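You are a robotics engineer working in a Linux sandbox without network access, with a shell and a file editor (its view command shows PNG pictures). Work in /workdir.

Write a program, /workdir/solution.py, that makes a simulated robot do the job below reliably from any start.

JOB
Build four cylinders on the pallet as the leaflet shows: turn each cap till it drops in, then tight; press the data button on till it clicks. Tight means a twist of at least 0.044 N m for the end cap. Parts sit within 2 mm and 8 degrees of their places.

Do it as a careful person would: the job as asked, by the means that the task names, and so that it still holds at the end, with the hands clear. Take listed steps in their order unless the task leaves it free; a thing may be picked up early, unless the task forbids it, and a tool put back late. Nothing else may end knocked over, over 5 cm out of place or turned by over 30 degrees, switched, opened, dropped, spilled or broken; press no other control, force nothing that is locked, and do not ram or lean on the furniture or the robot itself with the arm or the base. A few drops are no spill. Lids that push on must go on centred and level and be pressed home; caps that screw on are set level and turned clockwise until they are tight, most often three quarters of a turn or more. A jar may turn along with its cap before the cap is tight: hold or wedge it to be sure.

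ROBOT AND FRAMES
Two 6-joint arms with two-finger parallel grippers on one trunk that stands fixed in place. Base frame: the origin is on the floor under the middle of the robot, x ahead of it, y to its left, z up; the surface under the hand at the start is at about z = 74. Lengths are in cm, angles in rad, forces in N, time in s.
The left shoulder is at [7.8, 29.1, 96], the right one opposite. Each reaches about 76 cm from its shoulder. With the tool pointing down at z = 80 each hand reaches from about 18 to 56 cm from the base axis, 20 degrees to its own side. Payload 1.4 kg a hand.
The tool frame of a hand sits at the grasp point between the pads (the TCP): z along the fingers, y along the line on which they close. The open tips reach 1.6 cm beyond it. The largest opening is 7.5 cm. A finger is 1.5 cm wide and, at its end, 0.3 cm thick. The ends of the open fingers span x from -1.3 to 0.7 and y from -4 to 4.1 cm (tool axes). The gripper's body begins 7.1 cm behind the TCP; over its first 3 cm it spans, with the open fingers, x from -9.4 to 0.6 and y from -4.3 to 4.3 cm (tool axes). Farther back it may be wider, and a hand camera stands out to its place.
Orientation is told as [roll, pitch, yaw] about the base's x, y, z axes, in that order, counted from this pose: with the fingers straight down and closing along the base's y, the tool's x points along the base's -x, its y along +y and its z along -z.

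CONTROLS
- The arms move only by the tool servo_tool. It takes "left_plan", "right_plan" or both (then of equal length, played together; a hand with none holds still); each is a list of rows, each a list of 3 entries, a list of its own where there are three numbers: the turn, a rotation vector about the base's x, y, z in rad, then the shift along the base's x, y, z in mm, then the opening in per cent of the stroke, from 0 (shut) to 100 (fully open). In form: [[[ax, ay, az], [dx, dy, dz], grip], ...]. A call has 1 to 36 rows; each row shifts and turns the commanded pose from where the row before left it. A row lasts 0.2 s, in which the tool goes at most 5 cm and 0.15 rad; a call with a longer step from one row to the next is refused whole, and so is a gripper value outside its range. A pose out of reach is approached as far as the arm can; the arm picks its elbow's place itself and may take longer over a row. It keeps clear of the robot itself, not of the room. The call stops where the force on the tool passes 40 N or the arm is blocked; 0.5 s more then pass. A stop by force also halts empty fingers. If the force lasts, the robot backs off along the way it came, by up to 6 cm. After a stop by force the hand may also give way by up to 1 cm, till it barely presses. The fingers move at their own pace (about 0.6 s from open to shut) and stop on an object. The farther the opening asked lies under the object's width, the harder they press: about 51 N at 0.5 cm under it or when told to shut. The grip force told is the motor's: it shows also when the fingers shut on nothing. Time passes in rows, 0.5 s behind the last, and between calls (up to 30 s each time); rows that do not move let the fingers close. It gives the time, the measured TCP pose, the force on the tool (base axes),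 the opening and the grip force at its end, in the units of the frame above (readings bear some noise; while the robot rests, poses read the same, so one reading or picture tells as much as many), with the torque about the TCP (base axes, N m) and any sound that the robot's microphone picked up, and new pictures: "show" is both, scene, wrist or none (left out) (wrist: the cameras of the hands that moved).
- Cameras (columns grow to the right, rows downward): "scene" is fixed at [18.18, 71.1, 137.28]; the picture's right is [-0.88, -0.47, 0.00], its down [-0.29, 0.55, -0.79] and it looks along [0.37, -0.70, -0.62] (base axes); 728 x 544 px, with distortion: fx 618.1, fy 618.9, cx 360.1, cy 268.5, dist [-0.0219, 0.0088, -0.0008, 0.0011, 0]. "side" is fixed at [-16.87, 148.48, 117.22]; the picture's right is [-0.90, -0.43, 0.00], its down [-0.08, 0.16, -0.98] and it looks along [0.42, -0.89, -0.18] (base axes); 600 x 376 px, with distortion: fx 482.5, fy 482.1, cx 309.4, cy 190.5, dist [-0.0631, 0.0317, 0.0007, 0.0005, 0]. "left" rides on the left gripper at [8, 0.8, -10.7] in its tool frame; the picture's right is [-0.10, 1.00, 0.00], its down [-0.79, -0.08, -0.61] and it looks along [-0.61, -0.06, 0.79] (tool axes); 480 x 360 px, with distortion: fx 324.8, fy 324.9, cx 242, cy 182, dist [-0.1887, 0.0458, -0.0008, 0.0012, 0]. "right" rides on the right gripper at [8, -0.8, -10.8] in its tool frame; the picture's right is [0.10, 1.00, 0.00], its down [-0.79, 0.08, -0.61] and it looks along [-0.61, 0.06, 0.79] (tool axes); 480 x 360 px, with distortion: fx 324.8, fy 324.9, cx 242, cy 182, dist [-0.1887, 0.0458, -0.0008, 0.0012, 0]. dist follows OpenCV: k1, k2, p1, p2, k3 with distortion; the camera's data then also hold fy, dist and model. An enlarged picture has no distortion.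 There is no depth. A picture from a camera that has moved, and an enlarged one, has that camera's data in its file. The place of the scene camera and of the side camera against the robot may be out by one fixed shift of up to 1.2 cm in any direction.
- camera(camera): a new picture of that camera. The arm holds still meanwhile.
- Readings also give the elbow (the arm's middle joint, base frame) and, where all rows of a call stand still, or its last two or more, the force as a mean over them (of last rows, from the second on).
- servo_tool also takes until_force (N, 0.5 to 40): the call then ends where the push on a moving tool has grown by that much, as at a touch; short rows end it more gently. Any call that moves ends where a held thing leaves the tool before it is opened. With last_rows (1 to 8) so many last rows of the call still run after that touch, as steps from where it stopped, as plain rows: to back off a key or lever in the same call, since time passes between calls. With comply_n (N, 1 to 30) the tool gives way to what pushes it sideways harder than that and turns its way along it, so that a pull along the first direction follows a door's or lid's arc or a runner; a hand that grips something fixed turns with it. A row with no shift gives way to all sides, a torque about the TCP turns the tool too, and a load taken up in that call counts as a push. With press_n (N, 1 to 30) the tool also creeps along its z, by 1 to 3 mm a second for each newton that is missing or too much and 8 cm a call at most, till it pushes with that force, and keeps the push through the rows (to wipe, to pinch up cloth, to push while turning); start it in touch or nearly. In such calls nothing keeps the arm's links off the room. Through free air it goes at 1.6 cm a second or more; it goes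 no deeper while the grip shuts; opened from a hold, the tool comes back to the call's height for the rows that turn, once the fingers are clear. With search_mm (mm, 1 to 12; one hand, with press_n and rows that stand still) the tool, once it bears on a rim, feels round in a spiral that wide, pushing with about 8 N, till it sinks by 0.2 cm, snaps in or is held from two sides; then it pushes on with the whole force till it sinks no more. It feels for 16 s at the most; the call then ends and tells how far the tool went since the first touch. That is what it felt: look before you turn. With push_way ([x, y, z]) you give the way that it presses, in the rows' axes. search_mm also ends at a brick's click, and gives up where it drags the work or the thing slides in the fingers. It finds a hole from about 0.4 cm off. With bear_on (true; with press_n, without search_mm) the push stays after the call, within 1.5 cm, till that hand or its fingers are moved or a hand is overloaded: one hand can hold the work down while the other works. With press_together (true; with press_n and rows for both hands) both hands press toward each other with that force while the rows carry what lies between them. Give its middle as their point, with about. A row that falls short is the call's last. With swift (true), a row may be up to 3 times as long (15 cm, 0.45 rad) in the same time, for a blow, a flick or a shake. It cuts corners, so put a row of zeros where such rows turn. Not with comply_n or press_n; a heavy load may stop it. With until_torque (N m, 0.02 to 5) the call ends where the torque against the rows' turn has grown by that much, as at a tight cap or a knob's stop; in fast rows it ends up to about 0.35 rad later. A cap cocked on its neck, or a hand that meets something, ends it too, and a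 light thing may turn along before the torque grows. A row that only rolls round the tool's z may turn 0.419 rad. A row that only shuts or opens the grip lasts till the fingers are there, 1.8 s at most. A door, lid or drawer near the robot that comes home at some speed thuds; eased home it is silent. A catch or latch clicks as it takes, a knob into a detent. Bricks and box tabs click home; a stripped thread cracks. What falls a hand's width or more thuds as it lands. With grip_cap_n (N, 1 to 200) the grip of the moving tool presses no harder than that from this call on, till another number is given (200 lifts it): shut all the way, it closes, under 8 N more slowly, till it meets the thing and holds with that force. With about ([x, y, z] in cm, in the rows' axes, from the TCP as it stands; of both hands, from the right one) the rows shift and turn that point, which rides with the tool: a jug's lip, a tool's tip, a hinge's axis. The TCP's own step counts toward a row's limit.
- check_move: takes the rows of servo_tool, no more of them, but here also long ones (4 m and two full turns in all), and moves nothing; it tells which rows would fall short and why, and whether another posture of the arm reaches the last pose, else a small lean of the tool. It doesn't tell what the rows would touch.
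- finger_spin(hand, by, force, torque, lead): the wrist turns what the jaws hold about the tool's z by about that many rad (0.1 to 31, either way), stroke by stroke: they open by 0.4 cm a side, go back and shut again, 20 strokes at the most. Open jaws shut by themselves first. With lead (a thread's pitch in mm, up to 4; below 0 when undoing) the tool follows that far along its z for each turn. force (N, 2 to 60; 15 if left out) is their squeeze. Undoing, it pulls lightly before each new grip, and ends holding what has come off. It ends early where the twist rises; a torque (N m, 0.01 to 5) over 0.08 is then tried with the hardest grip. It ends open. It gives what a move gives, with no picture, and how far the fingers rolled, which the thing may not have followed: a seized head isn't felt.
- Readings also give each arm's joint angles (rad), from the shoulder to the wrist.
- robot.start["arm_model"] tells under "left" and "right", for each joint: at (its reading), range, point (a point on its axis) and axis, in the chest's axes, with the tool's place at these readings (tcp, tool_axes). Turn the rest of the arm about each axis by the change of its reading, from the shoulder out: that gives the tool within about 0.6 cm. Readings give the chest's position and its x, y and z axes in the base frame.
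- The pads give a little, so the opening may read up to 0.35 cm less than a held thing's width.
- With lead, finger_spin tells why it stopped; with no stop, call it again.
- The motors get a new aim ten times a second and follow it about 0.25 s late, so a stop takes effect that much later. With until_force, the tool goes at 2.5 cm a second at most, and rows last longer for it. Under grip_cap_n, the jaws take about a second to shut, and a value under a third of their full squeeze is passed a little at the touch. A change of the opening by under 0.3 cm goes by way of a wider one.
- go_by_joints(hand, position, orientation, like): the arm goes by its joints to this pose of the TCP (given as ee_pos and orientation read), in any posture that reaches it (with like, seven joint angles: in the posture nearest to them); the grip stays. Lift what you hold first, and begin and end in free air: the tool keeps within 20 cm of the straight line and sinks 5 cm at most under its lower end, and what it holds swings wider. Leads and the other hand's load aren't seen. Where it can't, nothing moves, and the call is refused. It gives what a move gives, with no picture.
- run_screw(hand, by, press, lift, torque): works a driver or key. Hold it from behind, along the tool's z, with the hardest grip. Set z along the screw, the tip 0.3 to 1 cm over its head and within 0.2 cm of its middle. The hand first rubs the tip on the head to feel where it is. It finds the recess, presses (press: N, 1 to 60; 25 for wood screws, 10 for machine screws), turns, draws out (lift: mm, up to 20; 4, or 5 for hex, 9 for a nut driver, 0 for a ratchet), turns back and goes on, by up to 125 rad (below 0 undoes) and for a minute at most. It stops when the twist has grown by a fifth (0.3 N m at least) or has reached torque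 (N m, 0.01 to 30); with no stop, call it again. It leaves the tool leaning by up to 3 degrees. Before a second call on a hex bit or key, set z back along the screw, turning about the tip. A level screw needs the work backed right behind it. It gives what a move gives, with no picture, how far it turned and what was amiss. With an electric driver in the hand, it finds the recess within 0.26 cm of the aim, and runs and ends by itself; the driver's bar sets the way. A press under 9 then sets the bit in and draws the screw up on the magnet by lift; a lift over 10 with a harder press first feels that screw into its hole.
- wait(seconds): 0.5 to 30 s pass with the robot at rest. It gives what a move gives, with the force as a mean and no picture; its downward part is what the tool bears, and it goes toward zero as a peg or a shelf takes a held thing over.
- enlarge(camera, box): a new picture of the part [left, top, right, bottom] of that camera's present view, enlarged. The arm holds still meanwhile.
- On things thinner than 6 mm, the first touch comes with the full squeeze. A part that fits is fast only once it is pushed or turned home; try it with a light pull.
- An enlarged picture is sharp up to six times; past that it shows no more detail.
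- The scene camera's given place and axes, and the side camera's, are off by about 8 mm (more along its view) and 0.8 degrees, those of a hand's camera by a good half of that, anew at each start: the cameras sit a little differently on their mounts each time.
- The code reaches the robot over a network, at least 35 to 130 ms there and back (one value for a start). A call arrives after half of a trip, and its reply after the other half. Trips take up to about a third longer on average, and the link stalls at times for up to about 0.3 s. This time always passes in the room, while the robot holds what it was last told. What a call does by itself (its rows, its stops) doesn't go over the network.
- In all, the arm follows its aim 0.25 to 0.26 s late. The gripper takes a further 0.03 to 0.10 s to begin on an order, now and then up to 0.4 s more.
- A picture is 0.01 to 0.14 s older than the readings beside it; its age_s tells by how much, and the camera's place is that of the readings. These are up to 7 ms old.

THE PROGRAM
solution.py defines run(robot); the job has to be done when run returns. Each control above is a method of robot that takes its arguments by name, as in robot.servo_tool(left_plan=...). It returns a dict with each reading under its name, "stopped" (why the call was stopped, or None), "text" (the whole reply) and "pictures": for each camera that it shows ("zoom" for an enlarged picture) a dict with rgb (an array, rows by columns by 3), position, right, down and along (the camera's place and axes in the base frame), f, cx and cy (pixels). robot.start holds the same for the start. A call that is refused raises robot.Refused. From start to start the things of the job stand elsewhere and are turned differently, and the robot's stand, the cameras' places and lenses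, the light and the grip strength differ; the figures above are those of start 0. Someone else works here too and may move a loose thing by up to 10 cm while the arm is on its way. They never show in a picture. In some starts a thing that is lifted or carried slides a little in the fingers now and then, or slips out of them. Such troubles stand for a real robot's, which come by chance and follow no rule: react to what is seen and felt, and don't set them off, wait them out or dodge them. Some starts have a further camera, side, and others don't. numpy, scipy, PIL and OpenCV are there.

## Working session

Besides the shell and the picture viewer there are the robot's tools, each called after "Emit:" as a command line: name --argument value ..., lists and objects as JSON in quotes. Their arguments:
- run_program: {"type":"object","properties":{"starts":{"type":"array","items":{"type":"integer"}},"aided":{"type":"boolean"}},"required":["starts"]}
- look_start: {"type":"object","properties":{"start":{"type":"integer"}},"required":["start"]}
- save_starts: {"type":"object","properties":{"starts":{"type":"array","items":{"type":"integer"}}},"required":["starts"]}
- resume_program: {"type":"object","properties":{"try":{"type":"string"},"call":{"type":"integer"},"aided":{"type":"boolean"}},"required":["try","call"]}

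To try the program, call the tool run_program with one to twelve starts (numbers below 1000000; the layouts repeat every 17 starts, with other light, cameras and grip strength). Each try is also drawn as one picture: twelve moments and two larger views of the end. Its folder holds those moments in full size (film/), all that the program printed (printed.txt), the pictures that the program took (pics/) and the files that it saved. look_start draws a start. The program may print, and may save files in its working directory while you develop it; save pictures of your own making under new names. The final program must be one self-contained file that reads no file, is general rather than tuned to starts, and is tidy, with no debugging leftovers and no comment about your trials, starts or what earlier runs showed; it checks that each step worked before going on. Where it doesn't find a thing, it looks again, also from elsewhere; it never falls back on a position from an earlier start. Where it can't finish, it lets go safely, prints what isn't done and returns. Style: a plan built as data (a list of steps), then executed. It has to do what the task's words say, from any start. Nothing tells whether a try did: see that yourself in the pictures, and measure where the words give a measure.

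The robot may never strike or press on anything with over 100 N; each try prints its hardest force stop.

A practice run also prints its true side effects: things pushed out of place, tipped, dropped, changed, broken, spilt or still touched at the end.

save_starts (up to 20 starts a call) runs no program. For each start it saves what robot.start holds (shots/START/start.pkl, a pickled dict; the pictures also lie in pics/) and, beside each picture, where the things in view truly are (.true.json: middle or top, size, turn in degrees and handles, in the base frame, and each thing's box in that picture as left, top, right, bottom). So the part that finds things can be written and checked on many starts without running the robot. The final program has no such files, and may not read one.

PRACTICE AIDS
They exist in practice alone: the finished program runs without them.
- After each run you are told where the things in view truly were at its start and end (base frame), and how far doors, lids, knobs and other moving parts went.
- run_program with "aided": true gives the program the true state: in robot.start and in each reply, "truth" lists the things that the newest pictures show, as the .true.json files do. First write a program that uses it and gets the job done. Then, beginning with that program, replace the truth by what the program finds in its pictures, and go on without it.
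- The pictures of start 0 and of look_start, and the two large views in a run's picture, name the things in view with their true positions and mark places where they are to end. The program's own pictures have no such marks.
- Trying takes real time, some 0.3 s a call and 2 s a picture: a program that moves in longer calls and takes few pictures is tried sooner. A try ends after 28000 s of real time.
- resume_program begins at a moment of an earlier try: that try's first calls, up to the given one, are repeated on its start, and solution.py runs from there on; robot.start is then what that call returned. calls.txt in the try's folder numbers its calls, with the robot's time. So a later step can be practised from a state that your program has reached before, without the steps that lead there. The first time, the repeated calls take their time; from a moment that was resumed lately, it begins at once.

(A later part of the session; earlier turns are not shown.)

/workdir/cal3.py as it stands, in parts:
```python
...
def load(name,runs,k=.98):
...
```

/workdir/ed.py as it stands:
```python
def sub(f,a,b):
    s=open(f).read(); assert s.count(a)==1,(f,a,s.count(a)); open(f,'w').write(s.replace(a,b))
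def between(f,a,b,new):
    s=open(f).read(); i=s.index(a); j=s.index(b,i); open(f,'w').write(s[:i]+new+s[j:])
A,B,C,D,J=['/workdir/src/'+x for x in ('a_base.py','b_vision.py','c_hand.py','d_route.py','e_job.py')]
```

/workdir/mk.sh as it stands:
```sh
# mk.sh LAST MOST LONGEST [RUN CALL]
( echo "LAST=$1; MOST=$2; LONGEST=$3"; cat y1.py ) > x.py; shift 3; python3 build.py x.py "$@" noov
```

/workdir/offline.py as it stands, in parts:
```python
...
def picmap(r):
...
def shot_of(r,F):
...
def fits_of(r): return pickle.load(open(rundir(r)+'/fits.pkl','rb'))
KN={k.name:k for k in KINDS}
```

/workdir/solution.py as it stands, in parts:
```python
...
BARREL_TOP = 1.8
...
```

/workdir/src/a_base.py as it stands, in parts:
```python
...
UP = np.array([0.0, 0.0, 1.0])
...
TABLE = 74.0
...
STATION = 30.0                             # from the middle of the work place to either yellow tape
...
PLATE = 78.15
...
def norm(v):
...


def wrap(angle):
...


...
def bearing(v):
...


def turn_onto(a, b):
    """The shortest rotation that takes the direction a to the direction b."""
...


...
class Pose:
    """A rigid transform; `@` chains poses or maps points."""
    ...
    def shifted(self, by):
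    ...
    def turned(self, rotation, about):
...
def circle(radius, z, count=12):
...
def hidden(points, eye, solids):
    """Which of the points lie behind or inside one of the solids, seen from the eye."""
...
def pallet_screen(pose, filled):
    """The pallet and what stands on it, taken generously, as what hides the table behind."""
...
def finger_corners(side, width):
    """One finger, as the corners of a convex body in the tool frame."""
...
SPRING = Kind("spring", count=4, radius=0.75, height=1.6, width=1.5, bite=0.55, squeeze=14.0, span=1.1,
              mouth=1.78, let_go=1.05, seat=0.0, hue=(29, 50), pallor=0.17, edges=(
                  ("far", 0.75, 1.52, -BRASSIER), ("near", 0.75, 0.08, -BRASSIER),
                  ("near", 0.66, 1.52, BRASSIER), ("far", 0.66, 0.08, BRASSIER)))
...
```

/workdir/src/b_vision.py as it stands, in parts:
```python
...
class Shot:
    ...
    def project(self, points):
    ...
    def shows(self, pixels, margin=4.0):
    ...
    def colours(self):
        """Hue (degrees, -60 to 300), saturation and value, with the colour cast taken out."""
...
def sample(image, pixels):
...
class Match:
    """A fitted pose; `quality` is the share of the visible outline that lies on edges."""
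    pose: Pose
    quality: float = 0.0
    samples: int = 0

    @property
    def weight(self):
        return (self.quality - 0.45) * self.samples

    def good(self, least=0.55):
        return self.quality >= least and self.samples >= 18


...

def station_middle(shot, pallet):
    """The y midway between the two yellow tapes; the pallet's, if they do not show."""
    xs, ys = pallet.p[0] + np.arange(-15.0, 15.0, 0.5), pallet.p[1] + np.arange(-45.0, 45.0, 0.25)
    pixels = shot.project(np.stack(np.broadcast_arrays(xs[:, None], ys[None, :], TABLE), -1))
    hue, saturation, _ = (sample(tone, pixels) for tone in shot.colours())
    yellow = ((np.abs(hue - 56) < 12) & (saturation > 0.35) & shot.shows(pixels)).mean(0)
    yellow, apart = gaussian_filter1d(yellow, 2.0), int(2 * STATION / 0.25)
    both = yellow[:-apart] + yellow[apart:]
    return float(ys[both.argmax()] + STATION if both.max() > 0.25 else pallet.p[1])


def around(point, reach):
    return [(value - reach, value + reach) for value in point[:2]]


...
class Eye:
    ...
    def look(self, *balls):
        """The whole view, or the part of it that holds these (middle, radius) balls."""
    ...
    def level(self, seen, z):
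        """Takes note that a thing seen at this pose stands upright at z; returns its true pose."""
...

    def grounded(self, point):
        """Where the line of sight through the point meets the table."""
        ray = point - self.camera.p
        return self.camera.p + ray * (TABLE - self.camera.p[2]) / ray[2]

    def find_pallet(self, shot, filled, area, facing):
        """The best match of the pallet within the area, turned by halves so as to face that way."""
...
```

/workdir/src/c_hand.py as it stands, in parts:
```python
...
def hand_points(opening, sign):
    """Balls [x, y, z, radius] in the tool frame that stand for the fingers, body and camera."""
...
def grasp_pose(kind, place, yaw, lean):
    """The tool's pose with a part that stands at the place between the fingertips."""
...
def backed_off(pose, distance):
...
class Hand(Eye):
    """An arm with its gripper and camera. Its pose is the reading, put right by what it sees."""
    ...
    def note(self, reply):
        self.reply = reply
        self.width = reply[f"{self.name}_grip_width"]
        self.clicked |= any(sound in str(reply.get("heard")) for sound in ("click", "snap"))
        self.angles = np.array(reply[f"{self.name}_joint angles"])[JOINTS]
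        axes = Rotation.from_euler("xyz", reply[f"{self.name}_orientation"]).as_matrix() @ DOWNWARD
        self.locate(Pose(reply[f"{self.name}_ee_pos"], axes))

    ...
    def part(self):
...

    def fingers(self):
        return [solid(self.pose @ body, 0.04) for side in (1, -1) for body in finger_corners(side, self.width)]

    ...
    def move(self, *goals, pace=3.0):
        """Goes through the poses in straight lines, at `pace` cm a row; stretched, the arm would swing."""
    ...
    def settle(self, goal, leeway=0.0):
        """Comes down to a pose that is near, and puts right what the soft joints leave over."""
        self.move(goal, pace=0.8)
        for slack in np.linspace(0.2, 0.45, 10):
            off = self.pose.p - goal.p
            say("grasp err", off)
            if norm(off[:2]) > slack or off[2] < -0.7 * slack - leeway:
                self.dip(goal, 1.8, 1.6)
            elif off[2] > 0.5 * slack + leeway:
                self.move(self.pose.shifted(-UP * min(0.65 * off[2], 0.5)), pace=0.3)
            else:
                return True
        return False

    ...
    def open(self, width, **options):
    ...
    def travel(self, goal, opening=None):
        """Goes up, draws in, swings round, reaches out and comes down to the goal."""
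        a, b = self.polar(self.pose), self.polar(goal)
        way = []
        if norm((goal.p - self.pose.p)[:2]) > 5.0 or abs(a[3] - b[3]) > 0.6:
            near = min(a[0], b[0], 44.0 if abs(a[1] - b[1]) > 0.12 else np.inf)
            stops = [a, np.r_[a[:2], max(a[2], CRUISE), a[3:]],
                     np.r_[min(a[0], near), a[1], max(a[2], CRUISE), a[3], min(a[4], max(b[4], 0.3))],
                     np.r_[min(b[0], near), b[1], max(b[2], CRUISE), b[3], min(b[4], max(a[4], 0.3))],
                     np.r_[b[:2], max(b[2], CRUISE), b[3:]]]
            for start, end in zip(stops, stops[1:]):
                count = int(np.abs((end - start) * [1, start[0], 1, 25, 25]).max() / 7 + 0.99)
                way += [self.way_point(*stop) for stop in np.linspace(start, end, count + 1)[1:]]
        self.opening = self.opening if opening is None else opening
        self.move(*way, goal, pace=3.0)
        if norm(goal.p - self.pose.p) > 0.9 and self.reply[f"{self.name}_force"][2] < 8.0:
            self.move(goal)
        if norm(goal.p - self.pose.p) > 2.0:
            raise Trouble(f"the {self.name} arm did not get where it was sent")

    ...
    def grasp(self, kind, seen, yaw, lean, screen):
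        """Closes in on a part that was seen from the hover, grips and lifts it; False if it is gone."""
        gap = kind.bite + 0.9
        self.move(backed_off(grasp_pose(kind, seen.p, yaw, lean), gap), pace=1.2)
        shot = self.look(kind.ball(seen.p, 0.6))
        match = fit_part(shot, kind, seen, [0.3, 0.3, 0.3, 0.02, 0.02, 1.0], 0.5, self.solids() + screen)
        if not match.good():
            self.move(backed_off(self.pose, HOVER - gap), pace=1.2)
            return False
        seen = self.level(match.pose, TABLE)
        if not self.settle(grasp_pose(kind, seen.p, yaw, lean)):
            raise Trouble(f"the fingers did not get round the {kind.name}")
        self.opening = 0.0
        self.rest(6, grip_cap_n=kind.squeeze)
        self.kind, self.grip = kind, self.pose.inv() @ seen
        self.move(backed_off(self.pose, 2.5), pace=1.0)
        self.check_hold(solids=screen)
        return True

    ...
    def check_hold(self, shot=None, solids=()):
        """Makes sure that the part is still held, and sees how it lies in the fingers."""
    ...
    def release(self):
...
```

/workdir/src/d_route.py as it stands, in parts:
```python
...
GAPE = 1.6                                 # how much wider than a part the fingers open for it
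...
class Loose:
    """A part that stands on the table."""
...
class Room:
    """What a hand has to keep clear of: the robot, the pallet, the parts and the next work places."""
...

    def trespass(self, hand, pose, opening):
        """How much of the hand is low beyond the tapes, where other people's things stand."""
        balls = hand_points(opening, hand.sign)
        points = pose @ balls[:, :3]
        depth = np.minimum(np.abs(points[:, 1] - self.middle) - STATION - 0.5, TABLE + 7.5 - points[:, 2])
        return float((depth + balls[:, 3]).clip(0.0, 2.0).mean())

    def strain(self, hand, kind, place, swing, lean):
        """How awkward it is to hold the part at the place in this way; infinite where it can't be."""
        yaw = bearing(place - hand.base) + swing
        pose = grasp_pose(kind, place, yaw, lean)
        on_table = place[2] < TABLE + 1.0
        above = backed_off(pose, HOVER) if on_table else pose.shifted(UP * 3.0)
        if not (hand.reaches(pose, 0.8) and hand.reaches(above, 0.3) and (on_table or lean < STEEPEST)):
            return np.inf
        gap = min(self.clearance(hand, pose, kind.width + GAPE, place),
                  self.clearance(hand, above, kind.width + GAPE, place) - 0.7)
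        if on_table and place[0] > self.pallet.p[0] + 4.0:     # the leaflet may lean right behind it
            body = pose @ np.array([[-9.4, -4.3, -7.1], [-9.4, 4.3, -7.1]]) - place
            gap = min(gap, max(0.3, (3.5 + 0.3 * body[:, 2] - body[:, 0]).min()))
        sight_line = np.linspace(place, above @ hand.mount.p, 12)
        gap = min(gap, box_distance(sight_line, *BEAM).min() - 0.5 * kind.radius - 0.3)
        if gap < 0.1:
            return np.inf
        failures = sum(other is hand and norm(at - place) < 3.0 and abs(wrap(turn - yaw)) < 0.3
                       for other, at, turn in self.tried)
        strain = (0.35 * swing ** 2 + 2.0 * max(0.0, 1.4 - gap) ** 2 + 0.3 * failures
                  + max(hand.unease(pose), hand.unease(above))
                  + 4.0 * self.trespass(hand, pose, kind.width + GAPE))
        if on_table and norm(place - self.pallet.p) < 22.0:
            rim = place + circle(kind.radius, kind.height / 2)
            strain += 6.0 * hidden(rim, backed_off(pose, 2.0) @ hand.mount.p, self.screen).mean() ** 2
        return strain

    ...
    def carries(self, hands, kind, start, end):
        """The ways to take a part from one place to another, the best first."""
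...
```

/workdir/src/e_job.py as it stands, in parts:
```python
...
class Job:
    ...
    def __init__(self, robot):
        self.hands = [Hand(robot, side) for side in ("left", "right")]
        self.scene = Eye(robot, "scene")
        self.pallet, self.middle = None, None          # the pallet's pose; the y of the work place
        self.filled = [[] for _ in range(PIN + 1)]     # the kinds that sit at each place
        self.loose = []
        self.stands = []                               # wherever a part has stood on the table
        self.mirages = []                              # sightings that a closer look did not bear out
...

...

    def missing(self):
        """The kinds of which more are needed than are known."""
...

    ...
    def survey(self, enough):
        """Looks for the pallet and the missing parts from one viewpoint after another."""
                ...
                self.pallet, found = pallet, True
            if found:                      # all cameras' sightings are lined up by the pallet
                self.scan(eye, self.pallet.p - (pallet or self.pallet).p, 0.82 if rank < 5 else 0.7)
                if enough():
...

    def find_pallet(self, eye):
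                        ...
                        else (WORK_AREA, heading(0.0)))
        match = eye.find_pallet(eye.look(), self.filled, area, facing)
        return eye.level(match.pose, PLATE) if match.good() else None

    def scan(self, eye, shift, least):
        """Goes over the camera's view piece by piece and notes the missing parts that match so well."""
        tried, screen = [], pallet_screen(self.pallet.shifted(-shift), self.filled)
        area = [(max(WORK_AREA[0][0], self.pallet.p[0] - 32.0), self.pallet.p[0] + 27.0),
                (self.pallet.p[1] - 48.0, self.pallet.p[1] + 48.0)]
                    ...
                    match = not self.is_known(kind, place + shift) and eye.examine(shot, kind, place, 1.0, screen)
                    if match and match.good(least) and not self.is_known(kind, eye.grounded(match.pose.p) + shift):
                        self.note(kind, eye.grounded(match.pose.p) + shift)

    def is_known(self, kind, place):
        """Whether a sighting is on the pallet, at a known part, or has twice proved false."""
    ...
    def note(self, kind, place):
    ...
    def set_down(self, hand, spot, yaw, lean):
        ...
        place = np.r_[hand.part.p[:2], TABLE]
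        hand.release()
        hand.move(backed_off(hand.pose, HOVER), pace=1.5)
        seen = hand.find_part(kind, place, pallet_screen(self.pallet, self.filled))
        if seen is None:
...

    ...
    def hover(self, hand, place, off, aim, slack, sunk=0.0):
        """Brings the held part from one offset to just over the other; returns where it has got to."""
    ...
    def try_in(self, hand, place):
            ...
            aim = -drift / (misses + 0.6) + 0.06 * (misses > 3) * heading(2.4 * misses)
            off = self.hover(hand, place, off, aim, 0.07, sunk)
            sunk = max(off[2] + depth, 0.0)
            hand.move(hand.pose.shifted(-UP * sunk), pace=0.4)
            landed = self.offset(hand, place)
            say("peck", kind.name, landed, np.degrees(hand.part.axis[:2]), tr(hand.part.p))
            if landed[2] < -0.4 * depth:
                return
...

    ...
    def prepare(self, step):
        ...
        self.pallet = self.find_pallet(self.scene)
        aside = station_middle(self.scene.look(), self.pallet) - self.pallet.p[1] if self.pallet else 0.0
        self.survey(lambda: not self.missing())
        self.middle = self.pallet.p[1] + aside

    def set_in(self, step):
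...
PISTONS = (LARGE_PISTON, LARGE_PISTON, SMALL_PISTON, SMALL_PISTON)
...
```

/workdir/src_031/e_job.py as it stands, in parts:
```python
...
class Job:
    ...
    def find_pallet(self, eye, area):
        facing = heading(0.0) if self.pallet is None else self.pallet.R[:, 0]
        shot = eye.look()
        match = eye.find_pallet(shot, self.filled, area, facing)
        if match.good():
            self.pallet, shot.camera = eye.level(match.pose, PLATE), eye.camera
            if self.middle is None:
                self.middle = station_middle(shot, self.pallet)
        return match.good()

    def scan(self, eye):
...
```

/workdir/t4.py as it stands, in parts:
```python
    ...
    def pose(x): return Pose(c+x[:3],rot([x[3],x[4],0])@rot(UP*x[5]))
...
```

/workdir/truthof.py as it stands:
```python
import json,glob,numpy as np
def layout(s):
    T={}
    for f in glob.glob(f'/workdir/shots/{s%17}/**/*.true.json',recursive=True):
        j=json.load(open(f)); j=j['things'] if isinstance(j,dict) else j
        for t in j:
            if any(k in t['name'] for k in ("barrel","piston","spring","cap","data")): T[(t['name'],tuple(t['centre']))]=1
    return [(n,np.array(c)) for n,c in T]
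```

```bash
cd /workdir && python3 - <<'EOF'
import re,glob,numpy as np
for d in sorted(glob.glob('runs/043*')+glob.glob('runs/040*')):
    prev=None; out=[]; first=[]
    for l in open(d+'/log.txt'):
        if 'grasp err' in l or 'regrip' in l or 'STEP' in l: prev=None
        if 'STEP' in l: st=l.split('STEP')[1].strip()[:12]
        m=re.search(r'\[(\d+) .*\] grip (\[.*?\]) (\[.*?\]) (\S+)',l)
        if m:
            p=np.array(eval(m[2])); a=np.array(eval(m[3]))
            if prev is not None and (np.linalg.norm(p-prev[0])>0.3 or np.linalg.norm(a-prev[1])>0.12): out.append(f"{m[1]}:{st}:{(p-prev[0]).round(2).tolist()},{np.linalg.norm(a-prev[1]):.2f}")
            prev=p,a
    print(d[5:],len(out),' | '.join(out)[:330])
EOF
python3 - <<'EOF'
import re,glob,numpy as np
v={}
for d in sorted(glob.glob('/workdir/runs/043*')):
    new=False
    for l in open(d+'/log.txt'):
        if 'grasp err' in l: new=True
        if 'STEP' in l: st=l.split('STEP')[1].split()[1]
        m=re.search(r'\[(\d+) .*\] grip (\[.*?\]) (\[.*?\]) (\S+)',l)
        if m and new: v.setdefault(st,[]).append(eval(m[2])); new=False
for k,x in v.items(): x=np.array(x); print(k,len(x),'z',np.percentile(x[:,2],[0,5,50,95,100]).round(2),'x',np.percentile(x[:,0],[0,5,50,95,100]).round(2))
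EOF
```

```text
040_start17 2 314:8 small pist:[0.22, 0.02, -0.3],0.03 | 732:10 large pis:[-0.23, 0.23, -0.08],0.08
040_start19 0 
040_start21 0 
040_start24 8 285:7 large pist:[-0.18, -0.01, -0.29],0.04 | 288:7 large pist:[-0.28, 0.04, 0.47],0.51 | 291:7 large pist:[-0.06, -0.04, 0.53],0.44 | 294:7 large pist:[-0.37, 0.05, 0.01],0.02 | 297:7 large pist:[0.08, -0.12, -0.14],0.33 | 300:7 large pist:[0.49, -0.02, -0.19],0.05 | 303:7 large pist:[0.22, 0.15, -0.28],0.02 | 309:7 large pist:
040_start25 7 388:7 large pist:[-0.4, -0.01, 0.43],0.13 | 668:10 large pis:[-0.29, -0.04, -0.1],0.07 | 792:14 spring at:[-0.08, 0.01, 0.01],0.44 | 795:14 spring at:[-0.08, 0.02, -0.79],0.48 | 798:14 spring at:[0.11, -0.03, 0.87],0.05 | 810:14 spring at:[-0.52, 0.04, 0.63],0.43 | 822:14 spring at:[-0.38, 0.03, 0.59],0.02
040_start26 0 
040_start27 1 555:10 large pis:[-0.6, 0.09, 0.45],0.16
040_start28 5 350:7 large pist:[-0.49, -0.15, 0.24],0.05 | 460:10 large pis:[0.0, 0.0, -0.31],0.24 | 463:10 large pis:[-0.39, -0.04, 0.71],0.41 | 469:10 large pis:[-0.16, -0.03, 0.26],0.02 | 555:10 large pis:[-0.73, -0.09, 0.77],0.29
040_start29 1 643:10 large pis:[-0.19, 0.02, 0.29],0.00
040_start31 0 
040_start32 0 
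040_start33 1 418:10 large pis:[-0.65, 0.07, 0.68],0.25
043_start34 0 
043_start39 0 
043_start41 0 
043_start43 1 199:4 narrow-bor:[0.05, 0.0, 0.39],0.02
043_start46 0 
043_start47 3 235:4 narrow-bor:[-0.23, -0.02, 0.24],0.01 | 523:9 small pist:[0.31, 0.02, -0.38],0.02 | 584:10 large pis:[0.2, 0.01, -0.28],0.02
043_start48 0 
043_start50 0 
043_start53 0 
043_start55 0 
043_start61 0 
043_start66 3 173:3 wide-bore :[0.12, 0.0, 0.31],0.04 | 297:6 wide-bore :[0.19, 0.0, 0.26],0.01 | 374:8 small pist:[0.31, 0.02, -0.42],0.02
data 14 z [1.34 1.37 1.49 1.65 1.72] x [0.14 0.14 0.32 0.52 0.57]
wide-bore 27 z [1.17 1.37 1.53 1.64 1.67] x [-0.08  0.01  0.2   0.54  0.59]
narrow-bore 29 z [1.26 1.4  1.51 1.67 1.77] x [-0.2  -0.04  0.25  0.51  0.54]
large 24 z [1.25 1.29 1.48 1.58 1.76] x [-0.38 -0.03  0.11  0.63  0.65]
small 29 z [1.2  1.24 1.53 1.73 1.84] x [-0.49 -0.21  0.16  0.46  0.54]
spring 50 z [1.18 1.35 1.55 1.69 1.85] x [-0.35 -0.09  0.24  0.56  0.7 ]
end 113 z [1.26 1.38 1.54 1.79 1.98] x [-0.34 -0.08  0.26  0.57  0.72]
```

```bash
cd /workdir && cat build.py; sed -n 278,284p src/e_job.py; cat > e8.py <<'EOF'
exec(open('ed.py').read())
# neighbours
between(D,"    def trespass(self","    def strain(self",'''    def trespass(self, hand, pose, kind, place):
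        """How much of the hand is low beyond the tapes, where other things may stand close to the part."""
        balls = hand_points(kind.width + GAPE, hand.sign)
        points = pose @ balls[:, :3]
        depths = np.array([np.abs(points[:, 1] - self.middle) - STATION, TABLE + 7.0 - points[:, 2],
                           np.linalg.norm((points - place)[:, :2], axis=1) - kind.radius - 1.5])
        return float(((depths + balls[:, 3]) / 2.0).clip(0.0, 1.0).prod(0).sum())

''')
sub(D,"+ 4.0 * self.trespass(hand, pose, kind.width + GAPE))","+ 0.3 * self.trespass(hand, pose, kind, place))")
# blocked descent
sub(C,'''            if norm(off[:2]) > slack or off[2] < -0.7''','''            if off[2] > 0.2 and self.force[2] > 8.0:       # a finger has come down on something
                return False
            if norm(off[:2]) > slack or off[2] < -0.7''')
sub(C,'''        self.clicked |= any''','''        self.force = np.array(reply[f"{self.name}_force"])
        self.clicked |= any''')
sub(C,'''self.reply[f"{self.name}_force"][2] < 8.0''','''self.force[2] < 8.0''')
# held part hidden by the pallet
sub(C,'''        self.move(backed_off(self.pose, 2.5), pace=1.0)
        self.check_hold(solids=screen)
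''','''        for _ in range(3):                     # till it shows over the pallet
            self.move(backed_off(self.pose, 2.5), pace=1.0)
            if hidden(self.part @ circle(kind.radius, kind.height), self.camera.p, screen).mean() < 0.4:
                break
        self.check_hold(solids=screen)
''')
# unlevelled camera
sub(B,'''    def grounded(self, point):
        """Where the line of sight through the point meets the table."""
        ray = point - self.camera.p
''','''    def grounded(self, pose, level):
        """Where the line of sight to an upright part meets the table, be the camera level or not."""
        ray = (np.eye(3) if level else turn_onto(pose.axis, UP)) @ (pose.p - self.camera.p)
''')
sub(J,"self.scan(eye, self.pallet.p - (pallet or self.pallet).p, 0.82 if rank < 5 else 0.7)","self.scan(eye, pallet, 0.82 if rank < 5 else 0.7)")
sub(J,'''    def scan(self, eye, shift, least):''','''    def scan(self, eye, pallet, least):''')
sub(J,'''        tried, screen = [], pallet_screen(self.pallet.shifted(-shift), self.filled)
''','''        shift = self.pallet.p - (pallet or self.pallet).p      # all sightings are lined up by the pallet
        tried, screen = [], pallet_screen(self.pallet.shifted(-shift), self.filled)
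''')
sub(J,"            if found:                      # all cameras' sightings are lined up by the pallet\n","            if found:\n")
sub(J,'''                    if match and match.good(least) and not self.is_known(kind, eye.grounded(match.pose.p) + shift):
                        self.note(kind, eye.grounded(match.pose.p) + shift)
''','''                    if match and match.good(least):
                        place = eye.grounded(match.pose, pallet is not None) + shift
                        if not self.is_known(kind, place):
                            self.note(kind, place)
''')
sub(J,'''        hand.release()
        hand.move(hand.pose.shifted(UP * 3.0), pace=0.8)
''','''        width = hand.kind.width
        hand.release()
        if hand.width < hand.opening - 0.3:    # caught in the bore, the fingers would lift the barrel
            hand.open(width + 0.1)
        hand.move(hand.pose.shifted(UP * 3.0), pace=0.8)
''')
sub(C,'''    def fingers(self):''','''    @property
    def lowest(self):
        """The height of the lowest corner of the fingertips."""
        return min((self.pose @ finger_corners(side, self.width)[0])[:, 2].min() for side in (1, -1))

    def fingers(self):''')
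EOF
python3 e8.py
```

```text
"""build.py final | build.py exp.py [RUN CALL] [noov]"""
import sys,glob,pickle,base64
src=''.join(open(f).read() for f in sorted(glob.glob('/workdir/src/[a-z]_*.py')))
open('/workdir/solution.py','w').write('def run(robot): print("BUILD FAILED")\n'); a=sys.argv[1:]
ov='noov' not in a; a=[x for x in a if x!='noov']
if a[0]!='final':
    state,call='',0
    if len(a)>1:
        S=pickle.load(open(sorted(glob.glob(f'/workdir/runs/{a[1]}*/snaps.pkl'),key=len)[0],'rb')); call=int(a[2]); state=base64.b64encode(pickle.dumps(S[call])).decode(); print('resume',S[call][0])
    src+=f'\nSTATE="{state}"\nCALL0={call}\nOVERLAYS={ov}\n'+open('/workdir/dev.py').read()+open(a[0]).read()
compile(src,'s','exec'); open('/workdir/solution.py','w').write(src)
            raise Trouble(f"the {hand.kind.name} could not be held over its place")
        return off

    def try_in(self, hand, place):
        """Centres the held part just over its place and lowers it, till it goes in."""
        kind = hand.kind
        depth = kind.mouth - kind.let_go
```

```bash
cd /workdir && sed -n 284,288p src/e_job.py && cat > e9.py <<'EOF'
exec(open('ed.py').read())
sub(J,'''            off = self.hover(hand, place, off, aim, 0.07, sunk)
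''','''            off = self.hover(hand, place, off, aim, 0.07, sunk)
            if kind in PISTONS:                # the fingertips have to stay out of the bore
                depth = np.clip(kind.mouth + hand.lowest - hand.part.p[2] - BARREL_TOP - 0.3, 0.5, depth)
''')
sub(J,"if landed[2] < -0.4 * depth:","if landed[2] < -max(0.4 * depth, 0.24):")
s=open('build.py').read()
s=s.replace("if a[0]!='final':","""import re
if a[0]=='final': src=re.sub(r'(?m)^ *say\\(.*\\n','',src)
else:""")
open('build.py','w').write(s)
EOF
python3 e9.py; python3 build.py final; grep -n "say(\|tr(\|extra(" solution.py; wc solution.py; cat t7.py | head -40
```

```text
    def try_in(self, hand, place):
        """Centres the held part just over its place and lowers it, till it goes in."""
        kind = hand.kind
        depth = kind.mouth - kind.let_go
        off, drift, sunk = self.offset(hand, place), np.zeros(3), 0.0
887:        self.clicked |= any(sound in str(reply.get("heard")) for sound in ("click", "snap"))
1911:        print("Not done: " + "; ".join(str(step) for step in steps))
 1911 11863 96498 solution.py
exec(open('offline.py').read())
import time
S=pickle.load(open('shots/0/start.pkl','rb'))
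class R: start=S
hs=[Hand(R,s) for s in ('left','right')]
room=Room(0.0,Pose([45,-20,PLATE]),[[] for _ in range(5)],[],[])
for kind in (WIDE_BARREL,LARGE_PISTON,SPRING,CAP):
    row=[]
    for x in (16.5,17,17.5,18,60,64,68,70,72,74,75,76,77):
        p=np.array([x,20,TABLE]); b=min((s+abs(l-.2)+4*max(0,l-.35)**2,l,yw) for h in hs for l,(s,yw) in zip(LEANS,room.best_yaws(h,kind,p)))
        row.append(f'{x}: --' if b[0]==np.inf else f'{x}: {b[0]:.1f} {b[1]:.2f}')
    print(kind.name[:6],' | '.join(row))
h=hs[0]
for r in (30,40,46,50,53,56,58,60,61.5,63,65):
    room=Room(0.0,Pose([r,20,PLATE]),[[] for _ in range(5)],[],[])
    end=h.base*[1,1,0]+r*heading(-0.4)+UP*(PLATE+CAP.seat)
    t=time.time(); w=room.carries([h],CAP,end,end)[:1]
    if w:
        w=w[0]; sw=room.sweep(h,end,w.lean)[1]; st=room.stance(h,WIDE_BARREL,end-UP*CAP.seat,PI/4,w.lean)
        g=grasp_pose(CAP,end,bearing(end-h.base)+sw[0],w.lean)
        print(r,'cost %.1f lean %.2f'%(w.cost,w.lean),sw.round(2),'span %.1f'%h.posture(g)[0],'pinch',np.round(st,2),'span %.1f'%h.posture(grasp_pose(WIDE_BARREL,end-UP*1.85,bearing(end-h.base)+st[0],st[1]))[0],'strongest %.1f'%h.strongest(g),'%.2fs'%(time.time()-t),end=' ')
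    end=end-UP*1.9
    w=room.carries([h],LARGE_PISTON,np.array([40,20,TABLE]),end)[:1]
    if w: print('| piston %.1f lean %.2f'%(w[0].cost,w[0].lean))
# aim round trip
h.offsets=np.radians([0,.6,-1.5,3,-3,2]); h.locate(h.reading)
print(norm(h.aim(h.pose).p-h.reading.p))
for q in ([.9,1.1,.8,.9,1.2,-.8],[-.2,.3,2.0,.2,2.0,1.2]):
    q=np.array(q); T0=h.reading@linkage(h.model,h.angles)[0].inv()
    t=time.time(); a=h.aim(T0@linkage(h.model,q+h.offsets)[0]); t=time.time()-t; b=T0@linkage(h.model,q)[0]
    print(norm(a.p-b.p),norm(rotvec(a.R@b.R.T)),t)
```

```bash
cd /workdir && cat > t8.py <<'EOF'
exec(open('offline.py').read())
from truthof import layout
S=pickle.load(open('shots/0/start.pkl','rb'))
class R: start=S
hs=[Hand(R,s) for s in ('left','right')]
nm={'coil spring':SPRING}
seen=set()
for d in sorted(glob.glob('runs/043*')+glob.glob('runs/040*')):
    s=int(d.split('start')[1])%17
    m=re.search(r'\] pallet (\[.*?\]) (\S+) ',open(d+'/log.txt').read())
    if s in seen or not m: continue
    seen.add(s); P=np.array(eval(m[1])); mid=float(m[2])
    loose=[Loose(nm.get(n) or KN[n],np.r_[c[:2],TABLE]) for n,c in layout(s)]
    room=Room(mid,Pose(P),[[] for _ in range(5)],loose,[])
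    for part in loose:
        if abs(part.place[1]-mid)>25:
            w=room.carries(hs,part.kind,part.place,P+UP*part.kind.seat)[:1]
            if not w: print(s,part.kind.name,'no direct'); continue
            w=w[0]; g=grasp_pose(part.kind,part.place,w.take,w.lean)
            print(s,part.kind.name[:6],'dx %.0f dy %.0f'%(part.place[0]-P[0],part.place[1]-mid),w.hand.name[0],'cost %.1f lean %.2f yaw %.2f swing %.2f tresp %.1f'%(w.cost,w.lean,w.take,wrap(w.take-bearing(part.place-w.hand.base)),room.trespass(w.hand,g,part.kind,part.place)))
EOF
python3 t8.py
```

```text
0 narrow dx 4 dy 30 l cost 1.8 lean 0.50 yaw 1.13 swing 1.00 tresp 0.6
0 end ca dx 5 dy -27 r cost 4.0 lean 0.70 yaw -0.56 swing -0.75 tresp 0.0
2 narrow dx 4 dy 30 l cost 6.6 lean 0.80 yaw 0.14 swing 0.25 tresp 4.9
2 spring dx -6 dy -26 r cost 1.8 lean 0.60 yaw -0.05 swing 0.00 tresp 0.0
2 wide-b dx -8 dy 25 l cost 5.2 lean 0.80 yaw 0.51 swing 0.75 tresp 0.0
2 spring dx -23 dy -26 r cost 1.8 lean 0.60 yaw -0.08 swing 0.00 tresp 0.0
2 end ca dx -7 dy -32 r cost 4.3 lean 0.70 yaw -1.44 swing -1.25 tresp 1.2
2 end ca dx -19 dy -31 r cost 3.9 lean 0.60 yaw -1.47 swing -1.25 tresp 0.6
4 spring dx -14 dy -33 r cost 3.7 lean 0.60 yaw -0.51 swing -0.50 tresp 4.5
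4 end ca dx -21 dy -30 l cost 3.9 lean 0.70 yaw -1.13 swing 0.00 tresp 0.4
7 large  dx 4 dy 25 l cost 0.5 lean 0.20 yaw 0.21 swing 0.00 tresp 0.0
7 spring dx -7 dy -34 l cost 3.5 lean 0.60 yaw -1.00 swing 0.00 tresp 6.4
7 spring dx -9 dy -29 l cost 1.4 lean 0.40 yaw -0.98 swing 0.00 tresp 1.6
7 spring dx -5 dy -29 l cost 1.2 lean 0.50 yaw -0.67 swing 0.25 tresp 0.5
7 end ca dx -22 dy -28 l cost 1.2 lean 0.40 yaw -1.69 swing -0.50 tresp 0.5
8 small  dx -6 dy 27 l cost 0.5 lean 0.20 yaw -0.24 swing 0.00 tresp 0.1
9 wide-b dx 3 dy 25 l cost 0.5 lean 0.20 yaw -0.12 swing 0.00 tresp 0.0
9 spring dx 5 dy -28 r cost 1.2 lean 0.40 yaw 0.08 swing 0.00 tresp 1.8
9 spring dx 13 dy -26 r cost 0.7 lean 0.40 yaw 0.00 swing -0.11 tresp 0.1
9 end ca dx 4 dy -34 r cost 2.5 lean 0.40 yaw -0.09 swing 0.00 tresp 5.5
10 narrow dx 17 dy 29 l cost 1.4 lean 0.40 yaw 0.05 swing 0.00 tresp 2.4
10 small  dx -9 dy 34 l cost 1.8 lean 0.40 yaw 0.82 swing 0.50 tresp 3.2
10 end ca dx 5 dy -37 r cost 3.2 lean 0.40 yaw 0.00 swing 0.09 tresp 7.5
11 narrow dx -6 dy 29 l cost 1.1 lean 0.20 yaw -0.57 swing -0.75 tresp 1.3
11 end ca dx -6 dy -28 l cost 2.4 lean 0.60 yaw -0.96 swing 0.00 tresp 0.1
12 wide-b dx -13 dy 28 l cost 1.7 lean 0.50 yaw 0.56 swing 0.75 tresp 0.6
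12 large  dx -1 dy 27 l cost 1.4 lean 0.50 yaw -0.00 swing 0.16 tresp 0.0
12 spring dx -23 dy -28 r cost 1.4 lean 0.40 yaw -1.09 swing -1.00 tresp 1.1
14 large  dx 9 dy 29 l cost 1.2 lean 0.50 yaw 0.45 swing 0.25 tresp 0.3
14 small  dx -13 dy 30 l cost 1.0 lean 0.20 yaw -0.39 swing -0.75 tresp 1.0
14 spring dx -18 dy -32 l cost 2.2 lean 0.50 yaw -1.31 swing -0.25 tresp 3.8
15 large  dx 1 dy 26 l cost 0.5 lean 0.20 yaw 0.11 swing 0.00 tresp 0.0
15 spring dx 6 dy -26 r cost 0.8 lean 0.40 yaw 0.04 swing -0.25 tresp 0.0
15 narrow dx -10 dy 26 l cost 0.6 lean 0.20 yaw -0.08 swing -0.25 tresp 0.4
16 wide-b dx 15 dy 38 l cost 3.2 lean 0.50 yaw -0.03 swing 0.00 tresp 5.2
16 narrow dx -8 dy 30 r cost 1.8 lean 0.60 yaw 1.23 swing 0.25 tresp 0.1
16 wide-b dx 9 dy 28 l cost 2.0 lean 0.50 yaw 0.76 swing 1.00 tresp 0.2
16 large  dx -15 dy 27 r cost 0.7 lean 0.40 yaw 1.05 swing 0.00 tresp 0.0
16 small  dx -19 dy 31 r cost 1.2 lean 0.50 yaw 1.39 swing 0.25 tresp 0.4
16 spring dx -9 dy -25 r cost 0.5 lean 0.20 yaw -0.17 swing 0.00 tresp 0.0
16 end ca dx 6 dy -27 r cost 1.5 lean 0.50 yaw -0.65 swing -0.50 tresp 0.4
5 spring dx -1 dy -33 r cost 2.4 lean 0.40 yaw -0.34 swing 0.00 tresp 5.8
5 spring dx -10 dy -25 r cost 0.5 lean 0.20 yaw -0.41 swing -0.25 tresp 0.0
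5 end ca dx 4 dy -27 r cost 1.2 lean 0.20 yaw 0.34 swing 0.50 tresp 1.4
13 spring dx -25 dy -26 l cost 1.0 lean 0.40 yaw -1.16 swing 0.00 tresp 0.0
```

```bash
cd /workdir && cat > t9.py <<'EOF'
exec(open('offline.py').read())
for d in sorted(glob.glob('runs/043*')+glob.glob('runs/040*')+glob.glob('runs/042*'),key=lambda d:int(d.split('start')[1])%17):
    L=open(d+'/log.txt').read()
    m=re.search(r'\] pallet (\[.*?\]) (\S+) ',L)
    if not m: continue
    r=d[5:]; F=[f for f in fits_of(r) if f['kind']=='pallet'][:3]
    print(int(d.split('start')[1])%17,r,m[1],'aside %.1f'%(float(m[2])-eval(m[1])[1]),'first fits',[(f['call'],round(f['q'],2),round(f['cam'][0][2])) for f in F][-1:])
EOF
python3 t9.py
```

```text
0 043_start34 [54.26,5.52,78.15] aside 0.2 first fits [(16, 0.97, 159)]
0 040_start17 [55.47,4.78,78.15] aside 2.2 first fits [(12, 0.98, 133)]
2 043_start53 [61.5,-7.39,78.15] aside 3.0 first fits [(16, 1.0, 181)]
2 040_start19 [60.2,-7.91,78.15] aside 1.2 first fits [(12, 1.0, 150)]
2 042_start36 [61.39,-7.37,78.15] aside 1.0 first fits [(16, 0.98, 138)]
4 043_start55 [53.43,6.99,78.15] aside -5.8 first fits [(16, 1.0, 153)]
4 040_start21 [54.09,6.1,78.15] aside -3.7 first fits [(12, 1.0, 144)]
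5 043_start39 [39.94,-8.79,78.15] aside 0.0 first fits [(16, 0.18, 150)]
7 043_start41 [45.88,12.93,78.15] aside 0.2 first fits [(16, 0.99, 154)]
7 040_start24 [45.25,13.62,78.15] aside 0.5 first fits [(12, 0.74, 143)]
8 040_start25 [38.99,-3.71,78.15] aside 0.0 first fits [(12, 0.2, 135)]
9 043_start43 [35.32,0.91,78.15] aside -4.8 first fits [(16, 1.0, 151)]
9 040_start26 [35.39,1.17,78.15] aside 0.0 first fits [(12, 0.15, 135)]
10 043_start61 [39.07,-1.46,78.15] aside 0.0 first fits [(16, 0.19, 134)]
10 040_start27 [38.72,-1.2,78.15] aside 4.8 first fits [(12, 0.96, 120)]
10 042_start44 [39.17,-1.49,78.15] aside 3.0 first fits [(16, 0.97, 140)]
11 040_start28 [47.08,13.05,78.15] aside -5.5 first fits [(12, 1.0, 147)]
12 043_start46 [51.14,-4.3,78.15] aside 0.2 first fits [(16, 0.59, 135)]
12 040_start29 [51.56,-4.01,78.15] aside 0.2 first fits [(12, 0.99, 141)]
13 043_start47 [53.08,5.41,78.15] aside 0.0 first fits [(21, 0.19, 159)]
14 043_start48 [50.05,21.37,78.15] aside -10.3 first fits [(16, 1.0, 154)]
14 040_start31 [51.12,20.81,78.15] aside -8.2 first fits [(12, 1.0, 163)]
15 043_start66 [40.83,3.15,78.15] aside 4.5 first fits [(16, 0.71, 135)]
15 040_start32 [40.27,3.52,78.15] aside 4.5 first fits [(16, 1.0, 142)]
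15 042_start49 [40.73,3.26,78.15] aside 2.8 first fits [(16, 1.0, 148)]
16 043_start50 [49.1,-7.82,78.15] aside 1.0 first fits [(16, 0.96, 155)]
16 040_start33 [47.78,-9.43,78.15] aside -0.8 first fits [(12, 0.99, 139)]
```

```bash
cd /workdir && cat > e10.py <<'EOF'
exec(open('ed.py').read())
between(B,"def station_middle(","def around(",'''def tape_scores(shot, pallet):
    """For each of the MIDDLES, how much yellow tape shows where the work place would then end."""
    xs = pallet.p[0] + np.arange(-15.0, 15.0, 0.5)
    scores = 0.0
    for ys in (MIDDLES - STATION, MIDDLES + STATION):
        pixels = shot.project(np.stack(np.broadcast_arrays(xs[:, None], ys[None, :], TABLE), -1))
        hue, saturation, _ = (sample(tone, pixels) for tone in shot.colours())
        scores += ((np.abs(hue - 56) < 12) & (saturation > 0.35) & shot.shows(pixels)).mean(0)
    return gaussian_filter1d(scores, 5.0) * (np.abs(MIDDLES - pallet.p[1]) < 15.0)


''')
sub(A,'''BEAM = ''','''MIDDLES = np.arange(-40.0, 40.0, 0.25)     # the y at which that middle may lie
BEAM = ''')
sub(J,'''        self.pallet, self.middle = None, None          # the pallet's pose; the y of the work place
''','''        self.pallet = None                             # its pose
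        self.tapes = np.zeros(len(MIDDLES))            # the tape scores of all views of it
''')
sub(J,'''    def missing(self):''','''    @property
    def middle(self):
        """The y midway between the two yellow tapes; the pallet's, if they have not shown."""
        return MIDDLES[self.tapes.argmax()] if self.tapes.max() > 0.08 else self.pallet.p[1]

    def missing(self):''')
sub(J,'''        match = eye.find_pallet(eye.look(), self.filled, area, facing)
        return eye.level(match.pose, PLATE) if match.good() else None
''','''        shot = eye.look()
        match = eye.find_pallet(shot, self.filled, area, facing)
        if not match.good():
            return None
        pallet, shot.camera = eye.level(match.pose, PLATE), eye.camera
        self.tapes += tape_scores(shot, pallet)
        return pallet
''')
sub(J,'''        aside = station_middle(self.scene.look(), self.pallet) - self.pallet.p[1] if self.pallet else 0.0
        self.survey(lambda: not self.missing())
        self.middle = self.pallet.p[1] + aside
''','''        self.survey(lambda: not self.missing())
''')
EOF
python3 e10.py; cat > t9.py <<'EOF'
exec(open('offline.py').read())
for d in sorted(glob.glob('runs/043*')+glob.glob('runs/042*'),key=lambda d:int(d.split('start')[1])%17):
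    L=open(d+'/log.txt').read()
    m=re.search(r'\[(\d+) .*\] pallet (\[.*?\]) (\S+) ',L)
    if not m: continue
    r=d[5:]; Fs={f['call']:f for f in fits_of(r) if f['kind']=='pallet' and f['call']<=int(m[1]) and f['q']>0.55}
    out=[];tot=0; pm=picmap(r)
    for c,f in Fs.items():
        g=dict(f)
        if json.load(open(pm[c]))['f']>700: g['call']=max(k for k in pm if k<c)
        s=shot_of(r,g); seen=Pose(*f['pose']); ch=Pose().turned(turn_onto(seen.axis,UP),s.camera.p); ch=ch.shifted(UP*(PLATE-(ch@seen).p[2]))
        s.camera=ch@s.camera; P=ch@seen; t=tape_scores(s,P); tot=tot+t
        out.append('%d: %.1f (%.2f)'%(c,MIDDLES[t.argmax()],t.max()))
    print(int(d.split('start')[1])%17,r,'old',m[3],'new',MIDDLES[np.argmax(tot)],out)
EOF
python3 t9.py
```

```text
0 043_start34 old 5.77 new 7.75 ['16: 8.2 (0.50)', '22: -2.8 (0.00)', '76: 7.0 (0.36)', '98: 8.0 (0.50)']
2 043_start53 old -4.39 new -7.5 ['16: -7.5 (0.47)', '21: -40.0 (0.00)', '81: -4.8 (0.07)']
2 042_start36 old -6.37 new -5.5 ['16: -5.5 (0.39)', '21: -40.0 (0.00)', '22: -40.0 (0.00)', '70: -40.0 (0.00)']
4 043_start55 old 1.24 new 2.0 ['16: 1.8 (0.53)', '20: 2.2 (0.42)', '59: 2.0 (0.38)', '88: 1.5 (0.54)']
5 043_start39 old -8.79 new -6.25 ['24: -6.5 (0.27)', '65: -5.2 (0.00)', '109: -6.0 (0.31)', '129: -40.0 (0.00)', '151: 6.5 (0.03)']
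7 043_start41 old 13.18 new 14.25 ['16: 14.5 (0.53)', '20: -40.0 (0.00)', '46: 13.5 (0.37)', '67: 14.5 (0.53)']
9 043_start43 old -3.84 new -2.0 ['16: -2.0 (0.44)', '20: -3.5 (0.01)', '51: -1.0 (0.14)', '69: -2.8 (0.46)', '119: -2.0 (0.23)']
10 043_start61 old -1.46 new 2.75 ['24: 2.0 (0.39)', '59: 4.2 (0.31)']
10 042_start44 old 1.51 new 1.75 ['16: 1.0 (0.54)', '20: 2.0 (0.43)', '50: 4.5 (0.34)', '74: 1.8 (0.54)']
12 043_start46 old -4.05 new -1.75 ['16: -1.0 (0.30)', '20: -40.0 (0.00)', '34: -3.8 (0.33)', '102: -4.0 (0.02)']
13 043_start47 old 5.41 new 7.0 ['29: 7.0 (0.38)', '88: -40.0 (0.00)']
14 043_start48 old 11.12 new 10.75 ['16: 10.8 (0.50)', '20: 11.8 (0.35)', '87: 10.0 (0.50)']
15 043_start66 old 7.65 new 9.25 ['16: 9.5 (0.46)', '20: 5.8 (0.13)', '51: 6.5 (0.27)', '66: 10.2 (0.47)', '68: -40.0 (0.00)', '69: -40.0 (0.00)', '84: 6.0 (0.17)', '99: 6.2 (0.33)']
15 042_start49 old 6.01 new 9.0 ['16: 9.2 (0.50)', '20: 6.0 (0.13)', '49: 6.5 (0.27)', '64: 9.0 (0.50)']
16 043_start50 old -6.82 new -7.5 ['16: -7.8 (0.49)', '29: -7.5 (0.25)', '66: -7.0 (0.49)']
```

```bash
cd /workdir && cp -r src src_043 && sh mk.sh 23 2400 4000
```

```text
(no output)
```

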